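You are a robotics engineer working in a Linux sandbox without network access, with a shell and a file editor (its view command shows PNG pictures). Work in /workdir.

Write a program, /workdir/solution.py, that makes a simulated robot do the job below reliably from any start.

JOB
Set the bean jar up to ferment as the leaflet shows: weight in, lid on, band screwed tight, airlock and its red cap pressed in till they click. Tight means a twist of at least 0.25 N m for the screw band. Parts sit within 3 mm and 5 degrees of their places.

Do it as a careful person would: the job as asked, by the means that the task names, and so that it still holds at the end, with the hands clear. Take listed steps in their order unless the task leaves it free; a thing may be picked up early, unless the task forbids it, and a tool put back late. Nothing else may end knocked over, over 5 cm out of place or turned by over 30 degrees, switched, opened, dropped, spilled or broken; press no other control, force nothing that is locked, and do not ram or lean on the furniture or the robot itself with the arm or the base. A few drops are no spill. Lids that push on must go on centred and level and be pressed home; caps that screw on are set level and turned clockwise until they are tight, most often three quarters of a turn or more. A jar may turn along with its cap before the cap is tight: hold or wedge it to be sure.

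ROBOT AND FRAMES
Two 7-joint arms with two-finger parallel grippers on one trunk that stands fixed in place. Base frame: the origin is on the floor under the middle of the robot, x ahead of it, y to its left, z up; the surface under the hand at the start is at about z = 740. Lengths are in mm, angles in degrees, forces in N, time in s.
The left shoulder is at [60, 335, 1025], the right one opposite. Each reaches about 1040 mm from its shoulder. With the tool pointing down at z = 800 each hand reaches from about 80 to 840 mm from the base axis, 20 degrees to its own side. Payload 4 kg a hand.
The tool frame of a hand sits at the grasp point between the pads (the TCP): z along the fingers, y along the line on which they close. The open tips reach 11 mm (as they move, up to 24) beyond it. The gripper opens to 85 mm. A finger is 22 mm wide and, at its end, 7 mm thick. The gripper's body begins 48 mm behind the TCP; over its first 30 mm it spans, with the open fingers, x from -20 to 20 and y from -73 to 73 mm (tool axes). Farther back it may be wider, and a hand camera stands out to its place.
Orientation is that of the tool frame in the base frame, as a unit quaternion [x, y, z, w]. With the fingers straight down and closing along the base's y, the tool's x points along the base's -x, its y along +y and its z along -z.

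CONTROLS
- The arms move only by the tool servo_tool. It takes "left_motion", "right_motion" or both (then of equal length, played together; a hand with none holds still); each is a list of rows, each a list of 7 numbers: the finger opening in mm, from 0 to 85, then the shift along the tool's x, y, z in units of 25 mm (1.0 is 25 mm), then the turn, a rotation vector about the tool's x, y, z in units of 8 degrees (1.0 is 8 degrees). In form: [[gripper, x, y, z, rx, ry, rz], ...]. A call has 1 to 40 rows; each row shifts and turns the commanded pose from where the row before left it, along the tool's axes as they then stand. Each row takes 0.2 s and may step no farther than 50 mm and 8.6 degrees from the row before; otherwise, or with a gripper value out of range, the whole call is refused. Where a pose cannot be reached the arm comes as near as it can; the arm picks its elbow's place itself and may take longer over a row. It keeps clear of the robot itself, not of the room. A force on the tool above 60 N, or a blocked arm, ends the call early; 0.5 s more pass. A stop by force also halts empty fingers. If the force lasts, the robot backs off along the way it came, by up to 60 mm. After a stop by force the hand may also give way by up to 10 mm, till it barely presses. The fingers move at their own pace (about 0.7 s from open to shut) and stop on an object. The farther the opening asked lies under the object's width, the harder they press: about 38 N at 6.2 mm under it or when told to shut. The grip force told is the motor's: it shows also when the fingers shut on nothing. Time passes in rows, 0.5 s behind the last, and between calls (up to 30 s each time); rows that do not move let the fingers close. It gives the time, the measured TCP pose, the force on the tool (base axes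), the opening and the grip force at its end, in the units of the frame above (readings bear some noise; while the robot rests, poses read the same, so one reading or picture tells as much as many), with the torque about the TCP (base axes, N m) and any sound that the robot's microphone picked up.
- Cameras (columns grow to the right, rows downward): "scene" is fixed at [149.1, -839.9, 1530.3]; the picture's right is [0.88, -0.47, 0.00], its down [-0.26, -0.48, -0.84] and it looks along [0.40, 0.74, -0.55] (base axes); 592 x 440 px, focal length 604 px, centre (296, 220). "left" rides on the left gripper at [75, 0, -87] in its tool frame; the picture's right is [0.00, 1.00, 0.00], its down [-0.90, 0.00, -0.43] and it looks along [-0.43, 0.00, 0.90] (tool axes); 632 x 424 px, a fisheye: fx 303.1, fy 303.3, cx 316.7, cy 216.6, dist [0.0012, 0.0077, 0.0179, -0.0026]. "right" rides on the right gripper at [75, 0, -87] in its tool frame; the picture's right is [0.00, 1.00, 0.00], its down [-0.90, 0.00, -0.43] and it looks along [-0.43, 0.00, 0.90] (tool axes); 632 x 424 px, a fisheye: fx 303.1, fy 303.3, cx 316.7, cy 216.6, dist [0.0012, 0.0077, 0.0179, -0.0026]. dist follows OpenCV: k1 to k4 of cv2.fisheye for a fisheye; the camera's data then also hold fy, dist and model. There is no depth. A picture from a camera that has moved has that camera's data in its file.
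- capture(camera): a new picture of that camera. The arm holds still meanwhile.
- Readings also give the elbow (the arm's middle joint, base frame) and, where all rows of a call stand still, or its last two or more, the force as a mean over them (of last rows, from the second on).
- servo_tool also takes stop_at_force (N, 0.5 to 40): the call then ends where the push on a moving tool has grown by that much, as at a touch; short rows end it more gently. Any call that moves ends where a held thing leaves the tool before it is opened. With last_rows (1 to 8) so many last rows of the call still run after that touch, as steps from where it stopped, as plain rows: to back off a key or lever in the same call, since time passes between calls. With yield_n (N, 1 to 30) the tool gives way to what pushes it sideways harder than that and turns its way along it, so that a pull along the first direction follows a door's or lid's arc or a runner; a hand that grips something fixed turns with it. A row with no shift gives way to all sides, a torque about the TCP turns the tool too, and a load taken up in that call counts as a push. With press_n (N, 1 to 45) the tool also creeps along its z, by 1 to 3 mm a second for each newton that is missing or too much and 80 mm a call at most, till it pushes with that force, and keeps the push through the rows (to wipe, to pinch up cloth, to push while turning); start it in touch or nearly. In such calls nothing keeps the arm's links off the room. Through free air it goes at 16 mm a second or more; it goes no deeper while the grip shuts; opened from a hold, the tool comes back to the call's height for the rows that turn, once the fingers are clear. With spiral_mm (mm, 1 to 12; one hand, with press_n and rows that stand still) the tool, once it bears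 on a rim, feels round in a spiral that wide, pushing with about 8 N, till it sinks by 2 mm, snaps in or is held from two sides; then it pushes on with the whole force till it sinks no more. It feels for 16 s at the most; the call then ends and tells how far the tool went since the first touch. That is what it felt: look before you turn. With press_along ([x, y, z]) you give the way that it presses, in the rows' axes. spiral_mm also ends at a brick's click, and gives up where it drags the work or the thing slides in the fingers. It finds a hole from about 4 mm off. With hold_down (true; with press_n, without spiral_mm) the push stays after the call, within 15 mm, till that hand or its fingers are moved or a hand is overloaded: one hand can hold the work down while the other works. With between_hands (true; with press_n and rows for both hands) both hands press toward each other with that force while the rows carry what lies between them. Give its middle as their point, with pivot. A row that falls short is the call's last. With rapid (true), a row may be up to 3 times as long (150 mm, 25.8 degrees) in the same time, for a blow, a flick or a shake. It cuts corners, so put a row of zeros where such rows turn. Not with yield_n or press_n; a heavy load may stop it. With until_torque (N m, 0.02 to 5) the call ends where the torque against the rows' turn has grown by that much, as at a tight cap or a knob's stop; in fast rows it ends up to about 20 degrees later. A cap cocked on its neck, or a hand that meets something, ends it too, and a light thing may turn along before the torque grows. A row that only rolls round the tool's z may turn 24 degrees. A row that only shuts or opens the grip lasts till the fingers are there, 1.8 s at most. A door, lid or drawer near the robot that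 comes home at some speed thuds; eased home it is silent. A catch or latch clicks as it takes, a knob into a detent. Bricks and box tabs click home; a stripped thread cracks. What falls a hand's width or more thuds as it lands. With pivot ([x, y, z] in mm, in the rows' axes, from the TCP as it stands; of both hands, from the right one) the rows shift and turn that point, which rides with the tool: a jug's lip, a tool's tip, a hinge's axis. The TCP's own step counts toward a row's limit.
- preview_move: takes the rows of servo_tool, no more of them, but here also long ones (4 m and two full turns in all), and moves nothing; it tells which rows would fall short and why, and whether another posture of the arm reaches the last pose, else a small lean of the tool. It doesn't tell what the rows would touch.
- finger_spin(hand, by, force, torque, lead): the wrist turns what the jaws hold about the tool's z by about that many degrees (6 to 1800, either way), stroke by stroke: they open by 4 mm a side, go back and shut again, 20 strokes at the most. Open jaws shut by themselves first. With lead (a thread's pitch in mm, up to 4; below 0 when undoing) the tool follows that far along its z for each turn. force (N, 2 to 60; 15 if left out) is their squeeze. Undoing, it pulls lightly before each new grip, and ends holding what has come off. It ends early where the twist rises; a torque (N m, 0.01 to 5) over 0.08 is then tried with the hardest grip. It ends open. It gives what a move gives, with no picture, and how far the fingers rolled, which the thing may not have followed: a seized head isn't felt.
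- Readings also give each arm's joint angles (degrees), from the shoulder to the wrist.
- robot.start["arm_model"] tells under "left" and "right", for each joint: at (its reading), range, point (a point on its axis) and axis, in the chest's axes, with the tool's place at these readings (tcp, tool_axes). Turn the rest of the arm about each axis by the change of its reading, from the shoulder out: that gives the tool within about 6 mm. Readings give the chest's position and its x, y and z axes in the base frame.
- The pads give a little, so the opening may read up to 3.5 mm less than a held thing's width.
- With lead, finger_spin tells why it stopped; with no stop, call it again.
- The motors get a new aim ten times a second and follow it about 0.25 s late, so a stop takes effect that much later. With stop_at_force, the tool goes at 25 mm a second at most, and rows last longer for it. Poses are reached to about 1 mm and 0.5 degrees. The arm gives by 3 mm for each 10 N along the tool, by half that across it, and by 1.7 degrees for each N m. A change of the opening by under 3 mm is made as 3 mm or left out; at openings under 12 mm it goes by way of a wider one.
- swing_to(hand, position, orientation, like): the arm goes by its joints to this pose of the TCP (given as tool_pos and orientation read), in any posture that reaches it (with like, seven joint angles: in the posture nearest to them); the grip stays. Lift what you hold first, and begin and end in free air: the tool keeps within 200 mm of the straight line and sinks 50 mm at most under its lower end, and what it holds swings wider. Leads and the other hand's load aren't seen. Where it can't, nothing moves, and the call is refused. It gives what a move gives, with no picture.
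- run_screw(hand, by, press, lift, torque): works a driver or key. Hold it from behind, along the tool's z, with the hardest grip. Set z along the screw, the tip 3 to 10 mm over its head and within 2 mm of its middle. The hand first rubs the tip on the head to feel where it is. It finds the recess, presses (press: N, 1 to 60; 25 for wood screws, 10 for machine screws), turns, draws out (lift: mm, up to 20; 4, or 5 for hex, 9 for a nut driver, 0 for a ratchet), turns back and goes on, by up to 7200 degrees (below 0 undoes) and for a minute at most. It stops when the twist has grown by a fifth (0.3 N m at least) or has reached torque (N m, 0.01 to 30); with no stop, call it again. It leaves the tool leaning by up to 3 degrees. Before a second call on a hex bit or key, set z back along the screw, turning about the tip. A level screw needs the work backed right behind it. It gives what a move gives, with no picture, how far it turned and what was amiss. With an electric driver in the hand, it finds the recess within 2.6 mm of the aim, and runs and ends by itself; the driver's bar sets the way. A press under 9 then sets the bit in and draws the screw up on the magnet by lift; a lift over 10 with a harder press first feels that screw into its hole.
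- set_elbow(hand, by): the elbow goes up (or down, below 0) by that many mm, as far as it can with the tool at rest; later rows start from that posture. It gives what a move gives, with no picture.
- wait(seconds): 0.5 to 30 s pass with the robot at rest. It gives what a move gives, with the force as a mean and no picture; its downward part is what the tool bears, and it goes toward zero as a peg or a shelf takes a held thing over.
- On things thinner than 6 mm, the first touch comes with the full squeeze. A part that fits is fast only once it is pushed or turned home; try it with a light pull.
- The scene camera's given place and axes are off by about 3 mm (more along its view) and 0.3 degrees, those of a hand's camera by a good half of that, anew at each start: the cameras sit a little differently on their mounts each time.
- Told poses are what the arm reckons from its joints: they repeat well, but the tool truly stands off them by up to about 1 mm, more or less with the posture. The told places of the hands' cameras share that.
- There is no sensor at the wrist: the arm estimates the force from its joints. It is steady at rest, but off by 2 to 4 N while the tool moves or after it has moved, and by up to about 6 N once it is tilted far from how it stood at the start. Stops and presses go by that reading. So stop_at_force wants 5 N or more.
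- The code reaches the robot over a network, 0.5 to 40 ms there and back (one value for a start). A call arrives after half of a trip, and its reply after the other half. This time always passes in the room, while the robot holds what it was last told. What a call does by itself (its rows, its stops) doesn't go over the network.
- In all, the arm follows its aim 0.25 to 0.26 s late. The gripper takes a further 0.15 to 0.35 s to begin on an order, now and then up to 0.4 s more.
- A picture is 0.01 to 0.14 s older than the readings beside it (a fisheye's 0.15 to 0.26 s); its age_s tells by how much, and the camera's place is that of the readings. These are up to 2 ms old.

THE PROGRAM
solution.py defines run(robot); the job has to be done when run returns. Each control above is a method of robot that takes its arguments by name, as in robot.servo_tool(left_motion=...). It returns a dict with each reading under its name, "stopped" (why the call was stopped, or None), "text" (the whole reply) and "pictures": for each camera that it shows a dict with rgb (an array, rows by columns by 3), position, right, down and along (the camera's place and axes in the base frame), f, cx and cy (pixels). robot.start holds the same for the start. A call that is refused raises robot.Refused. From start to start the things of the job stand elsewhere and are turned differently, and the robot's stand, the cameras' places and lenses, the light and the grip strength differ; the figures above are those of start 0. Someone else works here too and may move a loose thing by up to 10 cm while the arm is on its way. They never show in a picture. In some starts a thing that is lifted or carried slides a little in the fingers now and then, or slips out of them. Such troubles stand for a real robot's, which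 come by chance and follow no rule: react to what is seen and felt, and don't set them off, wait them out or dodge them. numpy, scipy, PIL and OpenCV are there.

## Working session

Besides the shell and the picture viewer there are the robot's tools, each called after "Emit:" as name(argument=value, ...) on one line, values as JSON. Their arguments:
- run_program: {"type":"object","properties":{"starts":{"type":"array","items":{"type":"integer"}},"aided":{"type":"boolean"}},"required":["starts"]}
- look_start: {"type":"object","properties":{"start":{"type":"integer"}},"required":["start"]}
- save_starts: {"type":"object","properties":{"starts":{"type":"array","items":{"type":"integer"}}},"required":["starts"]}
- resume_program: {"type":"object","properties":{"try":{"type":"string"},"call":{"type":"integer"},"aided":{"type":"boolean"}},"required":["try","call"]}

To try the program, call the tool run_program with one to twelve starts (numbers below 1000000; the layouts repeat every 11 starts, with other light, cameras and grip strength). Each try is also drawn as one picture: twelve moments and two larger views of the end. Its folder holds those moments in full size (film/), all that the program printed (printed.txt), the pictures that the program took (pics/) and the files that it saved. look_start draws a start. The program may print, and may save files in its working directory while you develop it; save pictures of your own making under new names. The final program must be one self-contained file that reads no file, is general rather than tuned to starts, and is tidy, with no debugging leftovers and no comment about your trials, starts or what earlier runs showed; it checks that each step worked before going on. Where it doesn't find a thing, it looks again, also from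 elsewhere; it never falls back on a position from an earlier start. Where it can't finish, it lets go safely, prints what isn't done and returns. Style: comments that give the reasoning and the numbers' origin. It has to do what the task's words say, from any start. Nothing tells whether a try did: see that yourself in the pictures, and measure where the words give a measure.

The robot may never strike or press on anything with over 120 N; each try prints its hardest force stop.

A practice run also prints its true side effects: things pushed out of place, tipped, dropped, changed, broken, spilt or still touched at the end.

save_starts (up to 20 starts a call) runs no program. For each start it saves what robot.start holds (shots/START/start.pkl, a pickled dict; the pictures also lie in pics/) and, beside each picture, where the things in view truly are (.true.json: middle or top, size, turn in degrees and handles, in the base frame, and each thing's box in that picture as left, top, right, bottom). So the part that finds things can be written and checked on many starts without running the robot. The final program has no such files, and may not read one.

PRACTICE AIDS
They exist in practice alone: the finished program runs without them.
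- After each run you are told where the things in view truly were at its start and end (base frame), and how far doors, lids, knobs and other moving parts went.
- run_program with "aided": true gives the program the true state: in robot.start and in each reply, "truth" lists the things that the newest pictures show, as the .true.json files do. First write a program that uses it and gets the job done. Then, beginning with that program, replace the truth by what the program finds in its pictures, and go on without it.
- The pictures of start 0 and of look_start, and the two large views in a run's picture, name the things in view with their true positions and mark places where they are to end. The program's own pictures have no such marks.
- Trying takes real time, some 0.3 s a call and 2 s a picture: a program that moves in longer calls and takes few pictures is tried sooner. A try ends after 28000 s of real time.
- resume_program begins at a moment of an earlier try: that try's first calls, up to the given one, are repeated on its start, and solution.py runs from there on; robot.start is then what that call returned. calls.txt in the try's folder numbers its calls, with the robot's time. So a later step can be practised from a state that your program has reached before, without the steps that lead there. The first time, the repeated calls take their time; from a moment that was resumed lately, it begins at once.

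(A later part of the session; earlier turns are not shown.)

```bash
cd /workdir && cat src/a_base.py
```

```text
"""Sets a jar of beans up to ferment: weight, lid, screw band, airlock, red cap.

The hand cameras find each thing roughly by its colour, then exactly by fitting its outline.
The right hand brings the jar to where both hands reach and holds it, while the left hand puts
the weight, the lid and the band on and screws the band tight. The right hand then presses the
airlock and its cap in and takes the jar back. Each step is checked by sight, touch or sound,
and is tried again, from wherever things lie by then, if it has not worked.

Lengths are in mm, angles in degrees, forces in N; places are in the base frame.
"""
import itertools
from collections import namedtuple
from contextlib import suppress
from operator import attrgetter

import cv2
import numpy as np
from scipy.ndimage import distance_transform_edt, gaussian_filter1d, uniform_filter1d
from scipy.spatial.distance import cdist
from scipy.spatial.transform import Rotation

TABLE = 740.0            # height of the table top
BOARD = TABLE + 8        # top of the two boards that the parts lie on
UP = np.array([0.0, 0.0, 1.0])
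FLAT = np.array([1.0, 1.0, 0.0])

# A round thing's place: its middle and its axis, from its foot to its top.
Pose = namedtuple("Pose", "centre axis")


class Trouble(Exception):
    """A step did not work out; the message says how."""


class Unreachable(Trouble):
    """A thing cannot be seen or got at."""


# ---------------------------------------------------------------- geometry

def vec(*values):
    return np.array(values, float)


def norm(v):
    return float(np.linalg.norm(v))


def unit(v):
    return v / (np.linalg.norm(v, axis=-1, keepdims=True) + 1e-12)


def angle(a, b):
    return float(np.degrees(np.arccos(np.clip(unit(a) @ unit(b), -1, 1))))


def heading(azimuth):
    return vec(np.cos(np.radians(azimuth)), np.sin(np.radians(azimuth)), 0)


def azimuth_of(v):
    return float(np.degrees(np.arctan2(v[1], v[0])))


def turn(axis, degrees):
    return Rotation.from_rotvec(unit(axis) * np.radians(degrees)).as_matrix()


def turn_onto(a, b):
    """The smallest rotation that takes direction a to direction b."""
    return turn(np.cross(a, b), angle(a, b))


def frame_of(axis):
    """A right-handed frame (in columns) whose z is the given axis."""
    x = unit(np.cross(np.eye(3)[np.argmin(np.abs(axis))], axis))
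    return np.column_stack([x, np.cross(axis, x), axis])


def tool_frame(camera_side, lean=0.0, toward=0.0):
    """Fingers down with the camera (the tool's x) on the side of one azimuth,
    then leaned so that the fingers point toward another."""
    x = heading(camera_side)
    return turn(heading(toward - 90), lean) @ np.column_stack([x, np.cross(-UP, x), -UP])


def ramp(x, zero, one):
    return np.clip((x - zero) / (one - zero), 0, 1)


# ---------------------------------------------------------------- the hand

CAMERA = vec(75, 0, -87)                    # its nominal place in the tool frame


def tip_reach(opening):
    """How far the finger tips reach past the TCP: 11 open and 24 shut, on the
    arc of the 57 mm links that carry them."""
    return -32.85 + np.sqrt(57.15 ** 2 - (opening / 2 - 5.85) ** 2)


def hand_boxes(opening):
    """The hand as boxes (low corner, high corner) in the tool frame, camera last. The sizes
    are from the robot's description and from how the hands look in the pictures."""
    y, z = opening / 2, tip_reach(opening)
    finger = [(11, y, y + 7.5, z - 38, z),                    # pad
              (7.5, y + 7, y + 13, z - 40, z - 6),            # its backing
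              (20, y + 1, y + 30, -75, z - 38),               # knuckle
              (14, y + 20, min(73, y + 56), -90, z - 45)]     # outer link
    boxes = []
    for half, inner, outer, back, front in finger:
        boxes += [[(-half, inner, back), (half, outer, front)],
                  [(-half, -outer, back), (half, -inner, front)]]
    boxes += [[(-20, -45, -70), (20, 45, -58)],               # palm
              [(-38, -45, -170), (38, 45, -68)],              # body
              [(-57, -20, -120), (-30, 20, -80)],             # cable block
              [(-46, -46, -340), (46, 46, -150)],             # wrist
              [(30, -46, -170), (83, 46, -133)],              # housing behind the camera
              [(35, -16, -114), (99, 16, -79)]]               # camera
    return np.array(boxes, float)


def box_points(boxes):
    """Points spread over the boxes, 12 mm apart at most."""
    grids = [np.meshgrid(*[np.linspace(a, b, int((b - a) / 12) + 2) for a, b in zip(*box)])
             for box in boxes]
    return np.vstack([np.stack(grid, -1).reshape(-1, 3) for grid in grids])


# ---------------------------------------------------------------- the things

class Shape:
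    """A solid of revolution. Its outline lists (radius, height) anticlockwise from
    the foot. rests lists the tilts at which it can lie still, the usual one first.
    Above dark_from it is black."""

    def __init__(self, name, colour, outline, rests=(0,), dark_from=np.inf):
        self.name, self.colour, self.rests = name, colour, rests
        self.corners = np.array(outline, float)
        self.radius, self.height = self.corners.max(0)
        self.corners[:, 1] -= self.height / 2
        self.dark_from = dark_from - self.height / 2
        self.faces = np.roll(self.corners, -1, 0) - self.corners
        self.normals = unit(self.faces[:, ::-1] * [1, -1])
        self.dark = self.corners[:, 1] + self.faces[:, 1] / 2 > self.dark_from
        # The section, in 0.1 mm cells, is shrunk a little: a ray that only
        # grazes the surface must count as free.
        cells = np.round((self.corners + [0, self.height / 2 + 1]) * 10).astype(np.int32)
        section = np.zeros((int(self.height * 10) + 21, int(self.radius * 10) + 11), np.uint8)
        self.section = cv2.erode(cv2.fillPoly(section, [cells], 1), np.ones((7, 7))) > 0
        rings = [(i, a) for i, (r, _) in enumerate(self.corners) if r > 0
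                 for a in np.linspace(0, 2 * np.pi, max(16, int(r * 2.5)), endpoint=False)]
        self.ring, self.ring_angle = (np.array(column) for column in zip(*rings))
        walls = [(i, t) for i, face in enumerate(self.faces) if face[1] > 0.9
                 for t in np.linspace(0, 1, 2 * int(norm(face) / 2.5 + 1) + 1)[1::2]]
        self.wall, self.wall_part = (np.array(column) for column in zip(*walls))

    def resting(self, place, ground, tilt=0, azimuth=0):
        """Its pose on level ground, with its axis tilted toward an azimuth."""
        cos, sin, _ = heading(tilt)
        rise = np.max(self.corners @ [sin, -cos])
        return Pose(vec(*place[:2], ground + rise), cos * UP + sin * heading(azimuth))

    @staticmethod
    def spin(flat, angles):
        return np.column_stack([flat[:, 0] * np.cos(angles), flat[:, 0] * np.sin(angles), flat[:, 1]])

    def inside(self, points):
        r = (np.hypot(points[..., 0], points[..., 1]) * 10).astype(int)
        h = ((points[..., 2] + self.height / 2 + 1) * 10).astype(int)
        rows, columns = self.section.shape
        return self.section[np.clip(h, 0, rows - 1), np.minimum(r, columns - 1)]

    def edges(self, eye):
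        """The edges seen from eye, all in the shape's own frame: points, directions
        across the edge (away from its face), whether that face is black, and
        whether the other side has another colour."""
        # Rings, where two faces meet.
        i, a = self.ring, self.ring_angle
        points = self.spin(self.corners[i], a)
        after, before = (np.sum(self.spin(self.normals[j], a) * (eye - points), 1) > 0
                         for j in (i, i - 1))
        into_face = self.spin(np.where(after[:, None], self.faces[i], -self.faces[i - 1]), a)
        across = unit(np.cross(np.column_stack([-np.sin(a), np.cos(a), 0 * a]), eye - points))
        across *= -np.sign(np.sum(across * into_face, 1))[:, None]
        keep = after | before
        found = [(points[keep], across[keep], self.dark[np.where(after, i, i - 1)][keep],
                  (after & before)[keep], (self.dark[i] != self.dark[i - 1])[keep])]
        # Flanks, where the line of sight grazes a wall.
        flat = self.corners[self.wall] + self.faces[self.wall] * self.wall_part[:, None]
        normal = self.normals[self.wall]
        cos = (flat[:, 0] - normal[:, 1] * (eye[2] - flat[:, 1]) / normal[:, 0]) / (norm(eye[:2]) + 1e-9)
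        keep = np.abs(cos) < 1
        no = np.zeros(keep.sum(), bool)
        for side in (1, -1):
            a = np.arctan2(eye[1], eye[0]) + side * np.arccos(cos[keep])
            found.append((self.spin(flat[keep], a), self.spin(normal[keep], a),
                          self.dark[self.wall][keep], no, no))
        points, across, dark, crease, two_tone = (np.concatenate(column) for column in zip(*found))
        steps = np.arange(1, np.hypot(2 * self.radius, self.height), 1.5)[:, None]
        toward_eye = unit(eye - points)[:, None] * steps
        seen = ~self.inside(points[:, None] + toward_eye).any(1)
        behind = (points + 0.7 * across)[:, None] - toward_eye
        hit = self.inside(behind)
        hit_dark = behind[np.arange(len(points)), hit.argmax(1), 2] > self.dark_from + 0.1
        contrast = np.where(crease, two_tone, ~hit.any(1) | (hit_dark != dark))
        return points[seen], across[seen], dark[seen], contrast[seen]

    def cloud(self, pose):
        """Points on the surface, 4 mm apart, for keeping the hand clear of it."""
        flat = np.vstack([corner + face * t for corner, face in zip(self.corners, self.faces)
                          for t in np.arange(0, 1, 4 / norm(face))])
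        angles = np.linspace(0, 2 * np.pi, int(self.radius * 1.5), endpoint=False)
        points = self.spin(np.repeat(flat, len(angles), 0), np.tile(angles, len(flat)))
        return pose.centre + points @ frame_of(pose.axis).T


# Outlines as measured on the parts. Overturned, the weight and the lid lean on their
# rim and their knob, at the slope of the line that joins the two.
WEIGHT = Shape("weight", "blue", [(0, 0), (20.5, 0), (22, 1.5), (22, 8), (20, 10), (7, 10),
                                  (7, 24), (5, 26), (0, 26)], rests=(0, 90, 133, 180))
LID = Shape("lid", "pale", [(4.5, 6), (18, 6), (18, 0), (20, 0), (23, 6), (26, 6), (26, 9), (10, 9),
                            (10, 23), (5.5, 23)], rests=(0, 139, 180), dark_from=9)
GROMMET = Shape("grommet", "dark", [(5.5, 0), (10, 0), (10, 14), (5.5, 14)])
BAND = Shape("screw band", "gold", [(28, 0), (30.5, 0), (31, 17), (30, 18), (21.7, 18), (21.7, 16),
                                    (28, 16)], rests=(0, 90, 180))
AIRLOCK = Shape("airlock", "pale", [(0, 0), (4.5, 0), (4.5, 17.5), (8, 17.5), (8, 30.5), (15.6, 38.5),
                                    (15.6, 93), (13.6, 93), (13.6, 40), (0, 40)], rests=(90,))
CAP = Shape("red cap", "red", [(16.2, 0), (19, 0), (19, 14), (18, 15), (0, 15), (0, 13), (16.2, 13)],
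            rests=(0, 90, 180))
JAR = Shape("jar", "glass", [(0, 0), (29, 0), (31, 3), (31, 104), (26, 116), (26, 135), (23.5, 135),
                             (23.5, 100), (0, 100)])
PEG = Shape("peg", "dark", [(0, 0), (11, 0), (11, 20), (0, 20)])
```

```bash
cd /workdir && sed -n 1,400p src/d_job.py
```

```text
# ---------------------------------------------------------------- the job

# How a part is held: its width between the pads, the height on it that the finger
# tips come down to, where its axis should point in the tool frame, and by how many
# degrees it may miss that. The weight allows least: the fingers follow it into the jar.
Grip = namedtuple("Grip", "width tips axis leeway")
GRIPS = {WEIGHT: Grip(14.5, 13, -UP, 4), LID: Grip(20, 11, -UP, 13), BAND: Grip(62, 4.5, -UP, 13),
         AIRLOCK: Grip(32, 42, vec(1, 0, 0), 13), CAP: Grip(38, 3.5, -UP, 13)}

# The height of a part's foot: on what it would land if it missed, once it has entered,
# and when it is home. The jar's rim is at 875 and its beans reach to 842.
Seat = namedtuple("Seat", "missed entered home")
SEATS = {WEIGHT: Seat(875, 842, 842), LID: Seat(875, 869, 869), BAND: Seat(875, 869, 862.5),
         AIRLOCK: Seat(892, 883, 874), CAP: Seat(967, 958, 956)}
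COVERS = {LID: WEIGHT, BAND: LID}       # the loose part that lies under each of these

# The right hand takes the jar from this azimuth, which lies mid-range for its wrist;
# the left hand comes from above with its camera turned away from the right one's.
SIDE = 70
LEVEL = tool_frame(SIDE, 90, SIDE)
OVER_JAR = tool_frame(SIDE - 90)
WORK_SPOT = vec(480, -40, TABLE)        # both hands reach over it with their fingers down
# The right hand's way from fingers down to fingers level, by the joints: it leads through
# a straight wrist, which by the arm's model keeps the tool within 40 mm of these poses.
WRIST_FLIP = [(vec(520, -350, 950), tool_frame(0, 20, 0)), (vec(600, -350, 980), tool_frame(15, 50, 15)),
              (vec(470, -300, 950), LEVEL)]
# Places (ahead, outward) from which a hand camera, taken together, sees all the table that its arm reaches.
STATIONS = [(600, 170), (460, 170), (380, 250), (380, 520), (660, 450), (720, 150), (600, 0), (440, 0)]
LIKELY = 0.55            # a match in a plan above this is worth a closer look
FOUND = 0.75             # above this it is the thing itself
MATCH = 0.45             # so is a fit with this share of its outline
LEAN = 48                # the most that a hand can lean at the table, with its camera underneath
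TOUCH = 7                # N; the force reading wanders by 4 N in a move
ATTEMPTS = 8             # for each step


def foot_of(shape, pose):
    return pose.centre - pose.axis * shape.height / 2


class Job:
    def __init__(self, robot):
        readings = dict(robot.start)
        self.left, self.right = self.arms = [Arm(robot, readings, side) for side in ("left", "right")]
        self.left.other, self.right.other = self.right, self.left
        self.first_views = {arm: arm.view(robot.start) for arm in self.arms}
        self.places = {}                    # where each loose thing was last seen
        self.disturbed = set()              # the parts that may no longer lie the usual way up
        self.mounted = []                   # the parts that are on the jar, or are taken to be
        self.boards = self.leaflet = np.zeros((0, 3))
        self.jar = self.jar_home = None     # the middle of the jar, now and where it was picked up
        self.jar_in_doubt = False
        self.screwed = False                # whether the band has been turned down its thread

    # ------------------------------------------------------------ getting about

    def obstacles(self, arm, but=None):
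        things = [(shape, pose) for shape, pose in self.places.items() if shape is not but]
        if self.jar is not None and not arm.holds(JAR):
            things += [(JAR, Pose(self.jar, UP))]
            things += [(shape, shape.resting(self.jar, SEATS[shape].entered)) for shape in self.mounted]
        return np.vstack([self.leaflet, arm.other.cloud(), *(shape.cloud(pose) for shape, pose in things)])

    def travel(self, arm, position, rotation):
        """Takes the hand to a pose, and the arm into the posture that suits it."""
        if abs(arm.reading("joint angles")[0]) > 100 and not arm.level:
            # A shoulder that is turned half round and bent backward soon meets its stop. At rest the
            # upper arm is nearly upright, so that swinging it round moves the tool by only 100 mm.
            self.steer(arm, *arm.rest)
            arm.swing(*arm.rest)
        if arm.level != is_level(rotation):
            first, *others = WRIST_FLIP[::-1 if arm.level else 1]
            self.travel(arm, *first)
            try:
                for pose in others:
                    arm.swing(*pose)
            except Trouble:
                # Rows cannot go on from a straight wrist, so it swings back to fingers down.
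                for pose in WRIST_FLIP[1::-1]:
                    arm.swing(*pose)
                raise
        elif (not arm.level and min(lean_of(arm.rotation), lean_of(rotation)) > 20
              and angle(arm.rotation[:, 2], rotation[:, 2]) > 40):
            # The short way from one lean to another may lead through a straight wrist too.
            down = turn_onto(arm.rotation[:, 2], -UP) @ arm.rotation
            self.steer(arm, arm.within_reach(arm.position + 20 * UP, down), down)
        self.steer(arm, position, rotation)

    def steer(self, arm, position, rotation):
        """Moves the hand by the lowest way that keeps 20 mm from everything."""
        boxes, points = arm.boxes(), self.obstacles(arm)

        def room(poses):
            return min(min(clearance(boxes, *pose, points), lowest(boxes, *pose) - BOARD) for pose in poses)

        if room([(position, rotation)]) < 3:
            raise Unreachable(f"there is no room for the {arm.side} hand where it is needed")
        wanted = min(20, room([(arm.position, arm.rotation), (position, rotation)]) - 2)
        # A part that slips out keeps the hand's speed and rolls on, so it is carried at 75 mm/s.
        routes, step = [], 15 if arm.load else 40
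        for height in (0, 860, 920, 980, 1040, 1100):
            corners = [vec(*end[:2], height) for end in (arm.position, position) if end[2] < height - 5]
            poses = [(arm.within_reach(*pose), pose[1]) for pose in arm.course(corners + [position], rotation, step)]
            routes.append((min(room(poses), wanted), poses))
            if routes[-1][0] == wanted:
                break
        gap, poses = max(routes, key=lambda route: route[0])
        if gap < min(wanted, 5):
            raise Unreachable(f"the {arm.side} hand finds no free way")
        arm.follow(poses)
        arm.mind_elbow()

    def park(self, arm):
        self.travel(arm, *arm.rest)

    def free_spot(self, near, others):
        """A place on the bare table, near the given one, with room for a hand around it."""
        spots = near + np.mgrid[-60:41:10, -70:71:10, 0:1].reshape(3, -1).T
        room = np.zeros(len(spots))
        for points, wanted in (([pose.centre for pose in self.places.values()] + others, 170), (self.boards, 60)):
            if len(points):
                room = np.minimum(room, np.linalg.norm((spots[:, None] - points)[..., :2], axis=2).min(1) - wanted)
        return spots[np.argmax(room - 0.3 * np.linalg.norm(spots - near, axis=1))]

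    # ------------------------------------------------------------ finding things

    def overlook(self, arm, x, y):
        """A view straight down from over (x, y); the camera looks 25 degrees off the fingers."""
        position = vec(x, y, 1020)
        bearing = arm.bearing(position)
        rotation = tool_frame(bearing, 25, bearing)
        self.travel(arm, arm.within_reach(position, rotation), rotation)
        return arm.look()

    def survey(self):
        """Calibrates the hand cameras and notes where everything lies."""
        views = []
        for arm, first in self.first_views.items():
            arm.cast = first.cast
            second = self.overlook(arm, 640, 170 * arm.outward)
            mounts = [mount for mount in map(measure_mount, (first, second)) if mount is not None]
            arm.mount = np.mean(mounts, 0) if mounts else None
            views.append(View(second.picture, second.hands, arm.mount, arm.cast))
        plan = Plan(views)
        self.boards, self.leaflet = plan.boards(), plan.leaflet()
        for shape in GRIPS:
            found = plan.find(shape)
            if found.support > FOUND:
                self.places[shape] = found
        jar = self.matches(plan, JAR)[0]
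        self.jar = jar.centre if jar.support > 0.3 else None

    def matches(self, plan, shape):
        """The thing's rough places in a plan, best first. What shows of the jar from above
        is the widest part on it."""
        for part in (BAND, LID, WEIGHT):
            if shape is JAR and part in self.mounted:
                found = plan.find(part, SEATS[part].home - BOARD)
                return [Fit(*JAR.resting(found.centre, TABLE), found.support)]
        return plan.matches(shape, any_way=shape in self.disturbed)

    def search(self, arm, shape):
        """Looks for a thing from one place after another and yields where it may be: a clear
        match at once, and in the end the doubtful ones, likeliest first."""
        stations, leads = list(STATIONS), []
        # The leaflet's white edge and the drawings along it pass for parts.
        ruled_out = list(self.leaflet[self.leaflet[:, 2] < BOARD])
        while stations or leads:
            if stations:
                x, y = stations.pop(0)
                with suppress(Unreachable):
                    view = self.overlook(arm, x, y * arm.outward)
                    leads += self.matches(Plan([view], jar=None if shape is JAR else self.jar), shape)
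            leads = [lead for lead in leads
                     if lead.support > LIKELY and all(norm((lead.centre - at) * FLAT) > 40 for at in ruled_out)]
            best = max(leads, key=support_of, default=None)
            if best and (best.support > 0.9 or not stations):
                ruled_out.append(best.centre)
                yield best

    def close_views(self, arm, place, variant):
        """Two views of a place from 190 mm off and 110 mm apart, which gives its depth
        to about 1 mm. Each variant looks from another side, past the jar if it can."""
        boxes, points, bearing = arm.boxes(), self.obstacles(arm), arm.bearing(place)
        tall = points[points[:, 2] > place[2] + 60]

        def suits(end, rotation, must_see_all):
            # A part fills 8 degrees to each side of the line of sight; 0.99 is the cosine.
            eye = end + rotation @ CAMERA
            hidden = must_see_all and np.any(unit(tall - eye) @ unit(place - eye) > 0.99)
            return (not hidden and lowest(boxes, end, rotation) > BOARD + 30 and arm.chain.at_ease(end, rotation)
                    and clearance(boxes, end, rotation, points) > 20)

        for must_see_all, distance, roll, lean in itertools.product(
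                (True, False), (80, 130, 190), np.roll([0, 40, -40, 80, -80], -variant), (0, 12, 24, 36)):
            rotation = tool_frame(bearing + roll, lean, bearing)
            ends = [place + rotation @ [0, aside, -distance] for aside in (-55, 55)]
            if all(suits(end, rotation, must_see_all) for end in ends):
                views = []
                for end in sorted(ends, key=lambda end: norm(end - arm.position)):
                    self.travel(arm, end, rotation)
                    views.append(arm.look())
                return views
        raise Unreachable(f"the {arm.side} hand cannot get a close look")

    def beside_jar(self, pose):
        """Whether a part lies on the table within 73 mm of the jar: what a hand spans to each side."""
        return pose.centre[2] < BOARD + 60 and norm((pose.centre - self.jar) * FLAT) < JAR.radius + 73

    def locate(self, arm, shape):
        """The exact pose of a loose part."""
        last = self.places.get(shape)
        for lead in itertools.chain([last] if last else [], self.search(arm, shape)):
            self.places[shape] = lead
            with suppress(Unreachable):
                for variant in range(3):
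                    found = self.look_closely(arm, shape, variant) if shape in self.places else None
                    if found and found.support > MATCH:
                        self.places[shape] = self.settled(shape, found)
                        return self.places[shape]
            if lead is not last and self.beside_jar(lead):
                self.places[shape] = lead
                raise Unreachable(f"the jar keeps the {arm.side} hand from a clear look at the {shape.name}")
            self.places.pop(shape, None)
        raise Unreachable(f"the {shape.name} is not made out anywhere")

    def look_closely(self, arm, shape, variant):
        """Fits the part in two close views of where it was last seen. If it is not there,
        this only notes its new place, or forgets the old one, and gives None."""
        guesses = [self.places[shape]]
        expected = guesses[0].centre
        views = self.close_views(arm, expected, variant)
        if expected[2] < BOARD + 60:
            # Anything may have been moved by 100 mm since it was last seen.
            plan = Plan(views, around(expected, 130), self.jar)
            peg = plan.find(PEG)
            if peg.support > 0.6 and arm is self.right:
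                self.places[PEG] = peg
            for other, last in list(self.places.items()):
                found = self.matches(plan, other)[0]
                if found.support > FOUND and norm((found.centre - last.centre) * FLAT) < 130:
                    self.places[other] = found
            matches = self.matches(plan, shape)
            self.places[shape] = best = matches[0]
            if best.support < LIKELY:
                del self.places[shape]
            if best.support < LIKELY or norm((best.centre - expected) * FLAT) > 35:
                return None
            guesses = [guess for guess in matches[:1 if shape is AIRLOCK else None]
                       if norm((guess.centre - best.centre) * FLAT) < 25]
        return max((fit(shape, guess, views, shift=(5, 5, 4), tilt=(10, 10, 10)) for guess in guesses), key=merit_of)

    @staticmethod
    def settled(shape, pose):
        """A part that is nearly at rest on the table or a board is exactly so."""
        for tilt in shape.rests:
            for ground in (TABLE, BOARD):
                rest = shape.resting(pose.centre, ground, tilt, azimuth_of(pose.axis))
                if angle(pose.axis, rest.axis) < 4 and norm(pose.centre - rest.centre) < 3:
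                    return rest
        return Pose(pose.centre, pose.axis)

    # ------------------------------------------------------------ picking up

    def plan_grasp(self, arm, shape, pose):
        """The best way to take the part: position and rotation of the hand, the width between
        its pads and the room to leave it. A part that has tumbled is taken by its widest
        section, with the hand as far round toward its top as it gets."""
        grip, points = GRIPS[shape], self.obstacles(arm, but=shape)
        bearing, frame = arm.bearing(pose.centre), frame_of(pose.axis)
        tumbled = shape is not AIRLOCK and angle(pose.axis, UP) > 60
        width = 2 * shape.radius if tumbled else grip.width
        wanted = 90 if shape is AIRLOCK else 0
        options = []
        # The pads close across the axis; roll turns them round it, pitch tips the hand over it.
        for roll in range(0, 360, 10):
            y = frame @ heading(roll)
            for pitch in range(-180, 180, 6):
                z = turn(y, pitch) @ -pose.axis
                rotation = np.column_stack([np.cross(y, z), y, z])
                lean, askew = lean_of(rotation), angle(pose.axis @ rotation, grip.axis)
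                if lean < LEAN + 1 and (tumbled or abs(abs(pitch) - wanted) < 61):
                    # A part that is held askew has to be set down and taken again.
                    cost = (askew + 40 * (askew > grip.leeway) + 0.3 * lean + 20 * abs(y[2])
                            + 0.04 * angle(rotation[:, 0] * FLAT, heading(bearing)))
                    options.append((cost, pitch, rotation))
        best = (np.inf,)
        shut, ground = hand_boxes(width), shape.cloud(pose)[:, 2].min()
        waist = shape.corners[shape.corners[:, 0] > shape.radius - 1, 1].mean()
        for cost, pitch, rotation in sorted(options, key=lambda option: option[0]):
            if cost >= best[0]:
                break
            # The point on the axis that the pads' last 12 mm (airlock: 20 mm) are centred on.
            # It lies high enough for their lowest corner to pass over the ground or the lid's disc.
            depth = 10 if shape is AIRLOCK else 6
            if tumbled:
                anchor = pose.centre + waist * pose.axis
                anchor[2] = max(anchor[2], ground + 3 + np.abs(rotation[2]) @ [11, 0, depth])
            else:
                anchor = foot_of(shape, pose) + pose.axis * (grip.tips + np.abs(heading(pitch)) @ [depth, 11, 0])
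            # Beside a board, the tips may have to stay up to 5 mm higher to clear it.
            for higher in (0, 2, 5):
                position = anchor - rotation[:, 2] * (tip_reach(width) - depth + higher)
                if not arm.chain.at_ease(position, rotation):
                    break
                if min(lowest(shut, position, rotation) - TABLE, clearance(shut, position, rotation, self.boards)) < 2:
                    continue
                for play in (18, 9):
                    boxes = hand_boxes(width + play)
                    gap = min(clearance(boxes, position - back * rotation[:, 2], rotation, points)
                              for back in (0, 25, 55))
                    total = cost + 5 * higher + (18 - play) + 3 * max(12 - gap, 0)
                    if gap > 1 and total < best[0]:
                        best = total, position, rotation, width, play
                break
        if len(best) == 1:
            raise Unreachable(f"the {arm.side} hand cannot get at the {shape.name}")
        return best[1:]

    def grasp(self, arm, shape):
        pose = self.locate(arm, shape)
        position, rotation, width, play = self.plan_grasp(arm, shape, pose)
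        arm.fingers(width + play)
        self.travel(arm, position - 55 * rotation[:, 2], rotation)
        # Two last looks, since the part may be moved while the hand is on its way. Stray edges
        # make up a tenth of an outline at most; neighbours and shadows may hide two thirds of one.
        for goal in (arm.position, position):
            if arm.move(goal, step=5, touch=TOUCH + 3):
                raise Trouble(f"the fingers met something on their way to the {shape.name}")
            seen = fit(shape, pose, [arm.look()], shift=(1, 1, 0.7), tilt=(1, 1, 1))
            if seen.support < 0.2 or norm(seen.centre - pose.centre) > 4:
                raise Trouble(f"the {shape.name} is no longer where it was")
        arm.fingers(0)
        if not arm.spans(width):
            raise Trouble(f"the fingers have no hold on the {shape.name}")
        arm.hold(shape, seen)
        del self.places[shape]
        arm.move(arm.within_reach(arm.position + 55 * UP, rotation), step=15)

    def lies_straight(self, arm, view):
        """Measures how the part sits in the fingers, where it can slide and swivel only
        along the pads, and tells whether it can be put on the jar like that."""
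        shape = arm.load[0]
        grip = GRIPS[shape]
        fits = {slack: fit(shape, arm.holding(), [view], shift=(slack, 0.3, slack), tilt=(2 * slack, 0.5, 2 * slack),
                           axes=arm.rotation) for slack in (0.5, 2, 6)}
        # Mostly it has not moved, so a looser fit has to earn its slack with that many more edge points.
        found = fits[max(fits, key=lambda slack: fits[slack].merit - slack)]
        if found.support < MATCH:
            return False
        arm.hold(shape, found)
        return arm.spans(grip.width) and angle(arm.load[1].axis, grip.axis) < grip.leeway + 3

    def pick_up(self, arm, shape):
        """Ends with the part held the way that it is put on the jar. One that lies upside
        down takes two or three turns by way of the table."""
        for _ in range(5):
            try:
                if arm.load is None:
                    self.grasp(arm, shape)
            finally:
                self.disturbed.add(shape)
            if arm.holds(shape) and self.lies_straight(arm, arm.look()):
                return
            self.put_down(arm)
        raise Trouble(f"the {shape.name} does not come to lie straight in the fingers")

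    def make_room(self, arm, shape):
        """Takes away what may keep the hand from a part: the other hand, the jar, and any
        part that lies so near it that a finger, 22 mm wide, may not fit between them."""
        self.leave_jar()
        if shape in self.places and not arm.load:
            points = shape.cloud(self.places[shape])
            if self.beside_jar(self.places[shape]):
                self.find_jar(self.right)
                self.move_jar(self.free_spot(WORK_SPOT, []))
                self.park(self.right)
            for other in GRIPS:
                near = other in self.places and cdist(points, other.cloud(self.places[other])).min() < 25
                if near and other is not shape:
                    self.disturbed.add(other)
                    self.grasp(arm, other)
                    self.put_down(arm)

    def put_down(self, arm):
        """Lays the held part on the bare table, as nearly the usual way up as the hand can lean.
        It leans sideways, so that it can come back from the other side and turn the part on."""
        shape, held = arm.load
        width, boxes, points = arm.measured()[2], arm.boxes(), self.obstacles(arm)
        spots = [self.free_spot(vec(500, y * arm.outward, TABLE), [self.jar]) for y in (260, 400, 130)]
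        options = []
        for (rank, spot), roll in itertools.product(enumerate(spots), range(-180, 180, 20)):
            rotation = tool_frame(arm.bearing(spot) + roll)
            axis = rotation @ held.axis
            usual = axis * FLAT if shape is AIRLOCK else UP
            # Tilted by under 55 degrees, any part falls onto its foot. If that is out of reach,
            # it is laid at the next tilt at which it rests, so that it does not topple and roll.
            tilt = max(angle(axis, usual) - LEAN, 0)
```

```bash
cd /workdir && sed -n 400,790p src/d_job.py
```

```text
            tilt = max(angle(axis, usual) - LEAN, 0)
            if tilt > 55:
                tilt = max(tilt, min(rest for rest in shape.rests if rest > tilt - 20))
            rotation = turn(np.cross(axis, usual), angle(axis, usual) - tilt) @ rotation
            # The move ends at a touch, 4 mm too low for the part or with the hand still 2 mm clear.
            part = shape.cloud(Pose(rotation @ held.centre, rotation @ held.axis))[:, 2].min()
            hand = lowest(hand_boxes(width), np.zeros(3), rotation)
            position = spot - rotation @ held.centre * FLAT - min(part + 4, hand - 2) * UP
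            if all(arm.chain.at_ease(at, rotation) and clearance(boxes, at, rotation, points) > 20
                   for at in (position, position + 55 * UP)):
                cost = 200 * rank + abs(roll) + 400 * abs((axis - usual) @ heading(arm.bearing(spot)))
                options.append((cost, position, rotation))
        if not options:
            raise Trouble(f"there is no room to lay the {shape.name} down")
        _, position, rotation = min(options, key=lambda option: option[0])
        self.travel(arm, position + 55 * UP, rotation)
        arm.move(position, step=3, touch=TOUCH)
        self.places[shape] = arm.holding()
        arm.fingers(width + 18)
        arm.shift(-50 * rotation[:, 2])

    # ------------------------------------------------------------ the jar

    def jar_marks(self):
        """What tells the jar's place, best first, as (shape, its middle's height over the jar's).
        The glass is faint, so what is already on the jar serves as its mark."""
        marks = [(JAR, TABLE)] if LID not in self.mounted else []
        if LID in self.mounted and AIRLOCK not in self.mounted:
            marks += [(GROMMET, SEATS[AIRLOCK].missed - GROMMET.height)]
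        if BAND in self.mounted:
            marks += [(BAND, SEATS[BAND].home if self.screwed else SEATS[BAND].entered)]
        return [(shape, foot - TABLE + (shape.height - JAR.height) / 2) for shape, foot in marks]

    def sight_jar(self, views, place):
        """Measures where the jar stands, near that place, and tells whether it is there."""
        for shape, rise in self.jar_marks():
            guess = Pose(JAR.resting(place, TABLE).centre + rise * UP, UP)
            found = fit(shape, guess, views, shift=(2.5, 2.5, 0.5), tilt=(0.2, 0.2, 0.2))
            if found.support > 0.35:
                self.jar, self.jar_in_doubt = JAR.resting(found.centre, TABLE).centre, False
                return True
        # A jar that is held cannot have gone anywhere.
        self.jar_in_doubt = not self.right.holds(JAR)
        return not self.jar_in_doubt

    def top_views(self, arm, variant):
        top = SEATS[CAP if AIRLOCK in self.mounted else LID].missed
        return self.close_views(arm, vec(*self.jar[:2], top), variant)

    def find_jar(self, arm, variant=0):
        """Finds the jar from above and gives two close views of its top."""
        lost, leads = self.jar is None, self.search(arm, JAR)
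        for variant in range(variant, variant + 4):
            if lost:
                lead = next(leads, None)
                if lead is None:
                    break
                self.jar = lead.centre
            before, views = self.jar, self.top_views(arm, variant)
            rough = self.matches(Plan(views, around(before, 130)), JAR)[0].centre
            lost = not (self.sight_jar(views, rough) or self.sight_jar(views, before))
            if not lost and norm(self.jar - before) < 30:
                return views
        raise Trouble("the jar is not made out")

    def take_jar(self, pitch):
        """The right hand takes the jar by its side. At a pitch of 72 degrees it passes over
        the parts on the boards; at 90 it leaves the most room over the jar's mouth."""
        arm, rotation = self.right, tool_frame(SIDE, pitch, SIDE)

        def grip(back):
            # At 832 the pads lie just under the jar's shoulder, so that it hangs upright from them.
            return vec(*self.jar[:2], 832) - (back + (5 if pitch < 90 else 9)) * heading(SIDE)

        arm.fingers(85)
        self.travel(arm, grip(90), rotation)
        # A finger tips the jar with less force than the arm can feel, so between two looks
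        # it goes 20 mm at most once it is near; the jar rocks back from that.
        for back in (55, 37, 18, 0):
            if not self.sight_jar([arm.look()], self.jar):
                raise Trouble("the jar is no longer where it was")
            if arm.move(grip(back), step=5, touch=TOUCH + 3):
                raise Trouble("the fingers met something on their way to the jar")
        arm.fingers(0)
        if not arm.spans(2 * JAR.radius):
            raise Trouble("the fingers have no hold on the jar")
        arm.hold(JAR, Pose(self.jar, UP))
        self.jar = arm.holding().centre

    def set_jar_down(self):
        """Lowers the jar onto the table, first righting it if it has swivelled in the fingers."""
        arm = self.right
        shape, rise = self.jar_marks()[0]
        # A jar that does not show where it was gripped has slid down and dragged its foot,
        # which may tilt it sideways too. Lifted clear again, it shows how it hangs now.
        for slid, lift, sway in ((0, 0, 0.4), (foot_of(JAR, arm.holding())[2] - TABLE - 2, 8, 8)):
            arm.shift(lift * UP, step=4)
            view, held = arm.look(), arm.holding()
            found = fit(shape, Pose(held.centre + rise * held.axis - slid * UP, held.axis), [view],
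                        shift=(8, sway, max(sway, 4)), tilt=(6, sway, 6), axes=arm.rotation)
            if found.support > MATCH:
                break
        if found.support > MATCH and angle(found.axis, UP) > 3:
            arm.hold(JAR, Pose(found.centre - rise * found.axis, found.axis))
            arm.move(arm.position, turn_onto(found.axis, UP) @ arm.rotation)
        arm.shift((TABLE - 3 - foot_of(JAR, arm.holding())[2]) * UP, step=2, touch=TOUCH)
        self.jar = JAR.resting(arm.holding().centre, TABLE).centre

    def release_jar(self):
        arm = self.right
        if foot_of(JAR, arm.holding())[2] > TABLE + 3:
            self.set_jar_down()
        arm.fingers(85)
        arm.shift(-75 * heading(SIDE))

    def move_jar(self, place):
        """Carries the jar to the place, 14 mm over whatever lies on its way."""
        arm = self.right
        self.take_jar(72)
        if self.jar_home is None:
            self.jar_home = self.jar
        points = np.vstack([self.boards, *(shape.cloud(pose) for shape, pose in self.places.items())])
        way = np.linspace(self.jar, place, 30)[:, None, :2]
        passed = np.linalg.norm(way - points[:, :2], axis=2).min(0) < JAR.radius + 8
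        arm.shift((points[passed, 2].max(initial=TABLE) + 14 - TABLE) * UP, step=5)
        arm.shift((place - self.jar) * FLAT, step=15)
        self.release_jar()

    def hold_jar(self):
        """Ends with the right hand round the jar, at a spot where the left hand works over it."""
        self.park(self.left)
        self.find_jar(self.right)
        spot = self.free_spot(WORK_SPOT, [])
        if norm((spot - self.jar) * FLAT) > 25:
            self.move_jar(spot)
        self.take_jar(90)

    def leave_jar(self):
        self.park(self.left)
        if self.right.holds(JAR):
            self.release_jar()
        self.park(self.right)

    def return_jar(self):
        if self.jar_home is not None:
            self.find_jar(self.right)
            if norm(self.jar - self.jar_home) > 25:
                self.move_jar(self.jar_home)
                self.find_jar(self.right)

    # ------------------------------------------------------------ putting on

    def aim(self, shape, view):
        """Where the part has to come down. The airlock may lean by a degree, which moves its
        rim by more than the 0.6 mm that the cap allows, so the cap is aimed at the rim itself."""
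        if not self.sight_jar([view], self.jar):
            raise Trouble("the jar is no longer where it was")
        if shape in COVERS:
            # A last look at what is about to be covered: a cocked lid would keep the band off its thread.
            under = COVERS[shape]
            found = fit(under, under.resting(self.jar, SEATS[under].home), [view], shift=(2, 2, 2), tilt=(10, 10, 10))
            if found.support < MATCH or angle(found.axis, UP) > 7:
                self.mounted.remove(under)
                self.places[under] = found
                raise Trouble(f"the {under.name} no longer lies level in its place")
        if shape is CAP:
            guess = AIRLOCK.resting(self.jar, SEATS[AIRLOCK].home)
            found = fit(AIRLOCK, guess, [view], shift=(1, 1, 0.5), tilt=(1, 1, 1))
            if found.support > 0.8:
                return found.centre + found.axis * AIRLOCK.height / 2
        return self.jar

    def hover(self, arm, height, rotation):
        """Brings the held part's foot to that height near the jar, and gives a view of both."""
        shape = arm.load[0]
        # Drawn back by about its offset, the camera is over the jar and the part is out of its
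        # way. Right on the axis, the airlock's rim hides the lid, which is as white as the rim.
        # A level hand needs only 5 mm to see the grommet past its own palm.
        back = 5 * rotation[:, 2] if shape is AIRLOCK else (75 if shape is CAP else 60) * rotation[:, 0]
        # The airlock can slide down by 45 mm and still hang in the fingers. Its stem would then
        # sweep the jar over, so it comes and goes that much higher.
        for spare in (45, 0) if shape is AIRLOCK else (0,):
            position = shape.resting(self.jar - back, height + spare).centre - rotation @ arm.load[1].centre
            self.travel(arm, position, rotation)
            view = arm.look()
            if not self.lies_straight(arm, view):
                arm.shift((45 - spare) * UP)
                self.put_down(arm)
                raise Trouble(f"the {shape.name} has shifted in the fingers")
        return view

    def put_on(self, arm):
        """Lowers the held part into its place. The height at which it stops tells whether
        it went in; if not, all is measured again and it is tried a little aside."""
        shape = arm.load[0]
        seat = SEATS[shape]
        nominal = {AIRLOCK: LEVEL, CAP: tool_frame(0)}.get(shape, OVER_JAR)
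        over = SEATS[AIRLOCK if shape is BAND else shape].missed + 8
        # Steps of the golden angle fill a disc of 2 mm evenly, about 1.2 mm apart: the cap's play.
        for miss in (0, *range(9)):
            nudge = 0.7 * np.sqrt(miss) * heading(137.5 * miss)
            view = self.hover(arm, over + 15, nominal)
            aim, held = self.aim(shape, view) + nudge, arm.load[1]
            rotation = turn_onto(nominal @ held.axis, UP) @ nominal
            start = shape.resting(aim, over).centre - rotation @ held.centre
            arm.follow(arm.course([start + 6 * UP, start], rotation, step=12))
            # The arm stops up to 1 mm from where it is told; that much is made up.
            arm.shift((aim - foot_of(shape, arm.holding())) * FLAT)
            arm.shift((seat.entered - 4 - foot_of(shape, arm.holding())[2]) * UP, step=2, touch=TOUCH)
            if foot_of(shape, arm.holding())[2] < seat.entered + min(0.45 * (seat.missed - seat.entered), 5):
                return
            arm.move(start + 10 * UP, step=5)
        raise Trouble(f"the {shape.name} does not go into its place")

    def press(self, arm, force, depth):
        """Pushes down until it clicks, the force is reached or the tool has sunk by depth.
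        The arm is a spring of about 2 N a mm, so 2 mm steps raise the push gently."""
        start, height = arm.position, arm.measured()[0][2]
        rest = arm.reading("contact_force")[2]
        while (not arm.clicked and arm.reading("contact_force")[2] - rest < force
               and height - arm.measured()[0][2] < depth and start[2] - arm.position[2] < depth + 35):
            arm.shift(-2 * UP, pressing=True)
        sunk = height - arm.measured()[0][2]
        arm.move(start - (sunk - 1.5) * UP, step=4, pressing=True)

    def let_go(self, arm):
        """Leaves the part on the jar. A push fit is first pressed as hard as the pads bear without
        sliding, so that it stands by itself; often that makes it click."""
        shape = arm.load[0]
        if shape in (AIRLOCK, CAP):
            self.press(arm, *((22, 12) if shape is AIRLOCK else (15, 4)))
        self.mounted.append(shape)
        # Inside the jar's mouth the fingers have only 5 mm to open by.
        arm.fingers(GRIPS[shape].width + (5 if shape is WEIGHT else 16))
        self.back_off(arm)

    def check_seat(self, arm, shape, fastened):
        """Checks by sight that the part stands on the jar's axis, home if it is fastened. One
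        that is neither seated nor fastened counts as loose again, where it was seen, if it was."""
        seat = SEATS[shape]
        play = 0 if fastened else (seat.entered - seat.home) / 2
        # The limits are 3 mm and 5 degrees, plus what a fit errs by. A push fit may lean until it is pressed.
        lean = 12 if arm is self.right and not fastened else 7
        for variant in range(2):
            views = self.top_views(arm, variant) if arm is self.left else self.find_jar(arm, variant)
            wanted = shape.resting(self.jar, seat.home + play)
            found = fit(shape, wanted, views, shift=(2, 2, 2 + play), tilt=(3, 3, 3))
            off = foot_of(shape, found) - foot_of(shape, wanted)
            in_place = norm(off * FLAT) < 4 and abs(off[2]) < 3.5 + play and angle(found.axis, UP) < lean
            if found.support > 0.3 and in_place:
                return
        if not fastened:
            self.mounted.remove(shape)
            if shape is not AIRLOCK:
                guess = Plan(views, around(self.jar, 40)).find(shape, seat.missed - BOARD)
                found = max(found, fit(shape, guess, views, shift=(5, 5, 8), tilt=(15, 15, 15)), key=support_of)
            if found.support > MATCH:
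                self.places[shape] = found
        raise Trouble(f"the {shape.name} does not sit on the jar as it should")

    def stack(self, shape):
        """Puts the part on the jar, from wherever it is by now."""
        arm = self.right if shape in (AIRLOCK, CAP) else self.left
        if shape not in self.mounted:
            if shape in COVERS and COVERS[shape] not in self.mounted:
                self.stack(COVERS[shape])
            try:
                self.pick_up(arm, shape)
            except Unreachable:
                self.make_room(arm, shape)
                raise
            arm.clicked = False
            self.put_on(arm)
            self.let_go(arm)
        self.check_seat(arm, shape, fastened=arm.clicked)

    def tighten(self):
        """Sets the band on and screws it down, while the right hand keeps the jar from turning."""
        arm = self.left
        self.stack(BAND)
        if not self.right.holds(JAR):
            self.hold_jar()
        position = vec(*self.jar[:2], SEATS[BAND].entered + 5 + tip_reach(GRIPS[BAND].width))
        self.travel(arm, position + 40 * UP, OVER_JAR)
        arm.fingers(76)
        if arm.move(position, step=5, touch=TOUCH + 3):
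            raise Trouble("the fingers met something on their way to the band")
        # The thread's pitch is 4 mm, and 900 degrees are more than it has. 0.45 N m at the
        # wrist leaves a margin over the 0.25 asked for.
        reply = arm.call("finger_spin", hand=arm.side, by=900, force=30, torque=0.45, lead=4)
        self.screwed = True
        arm.take_over()
        arm.fingers(85)
        self.back_off(arm)
        if "torque asked" not in str(reply["stopped"]):
            raise Trouble("the band has not come tight")
        self.check_seat(arm, BAND, fastened=True)

    def click_in(self, shape):
        """Puts a push fit on the jar. If it has not clicked by then, the finger tips press
        on its top with up to 51 N: the 45 N of the stiffest fit, plus what the reading errs by."""
        arm = self.right
        self.stack(shape)
        if not arm.clicked:
            # The tips stand on the airlock's rim, or near the middle of the cap.
            opening = 22 if shape is AIRLOCK else 14
            position = vec(*self.jar[:2], SEATS[shape].entered + shape.height + tip_reach(opening))
            self.travel(arm, position + 25 * UP, tool_frame(0))
            arm.fingers(opening)
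            if not arm.move(position - 14 * UP, step=2, touch=TOUCH) and not arm.clicked:
                raise Trouble(f"the finger tips missed the {shape.name}")
            self.press(arm, 51, 14)
            self.back_off(arm)
            self.check_seat(arm, shape, fastened=True)

    # ------------------------------------------------------------ when something goes wrong

    def back_off(self, arm):
        """Draws the hand out of wherever it is, and opens it fully if it is empty."""
        if not arm.load and arm.opening == 0:
            arm.fingers(arm.measured()[2] + 16)
        if arm.level:
            arm.shift(45 * UP if arm.load else -70 * arm.rotation[:, 2] * FLAT)
        else:
            arm.move(arm.within_reach(arm.position + 60 * UP, arm.rotation), step=10)
        if not arm.load:
            arm.fingers(85)

    def recover(self):
        """After a step has failed: gets the hands clear and takes stock."""
        for arm in self.arms:
            arm.take_over()
            if arm.lost:
                (shape, place), arm.lost = arm.lost, None
                if shape is JAR:
                    self.jar, self.jar_in_doubt = JAR.resting(place, TABLE).centre, True
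                elif norm((place - self.jar) * FLAT) < 40:
                    self.mounted.append(shape)
                else:
                    self.places[shape] = shape.resting(place, BOARD)
            if arm.holds(JAR):
                if foot_of(JAR, arm.holding())[2] > TABLE + 3 or angle(arm.rotation[:, 2], LEVEL[:, 2]) > 3:
                    self.release_jar()
            elif clearance(arm.boxes(), arm.position, arm.rotation, self.obstacles(arm)) < 20 or arm.position[2] < 800:
                self.back_off(arm)
            elif not arm.load:
                arm.fingers(85)
        if self.jar_in_doubt:
            self.free_hands()
            self.park(self.left)
            self.find_jar(self.right)
            self.park(self.right)

    def free_hands(self):
        for arm in self.arms:
            if arm.load and not arm.holds(JAR):
                self.put_down(arm)

    def manage(self, step, attempts=ATTEMPTS):
        """Tries a step until it works, and tells whether it did."""
        for attempt in range(attempts):
            try:
                if attempt:
                    self.recover()
                step()
                return True
            except Trouble as trouble:
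                print(f"Trouble: {trouble}.")
        return False


def run(robot):
    job = Job(robot)
    steps = [("look over the table", job.survey),
             ("take hold of the jar", job.hold_jar),
             ("put the weight in", lambda: job.stack(WEIGHT)),
             ("put the lid on", lambda: job.stack(LID)),
             ("screw the band on tight", job.tighten),
             ("clear the way for the airlock", job.leave_jar),
             ("press the airlock in", lambda: job.click_in(AIRLOCK)),
             ("press the red cap on", lambda: job.click_in(CAP))]
    undone = []
    for name, step in steps:
        if undone or not job.manage(step):
            undone.append(name)
    # Done or not, nothing stays in the hands and the jar goes back to where it stood.
    ending = [("get the hands clear", job.recover), ("lay the held part down", job.free_hands),
              ("let go of the jar", job.leave_jar)] if undone else []
    ending += [("put the jar back", job.return_jar), ("draw the hands back", job.leave_jar)]
    undone += [name for name, step in ending if not job.manage(step, 4)]
    print("Not done: " + ", ".join(undone) + "." if undone else "Done: the jar is set up to ferment.")
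```

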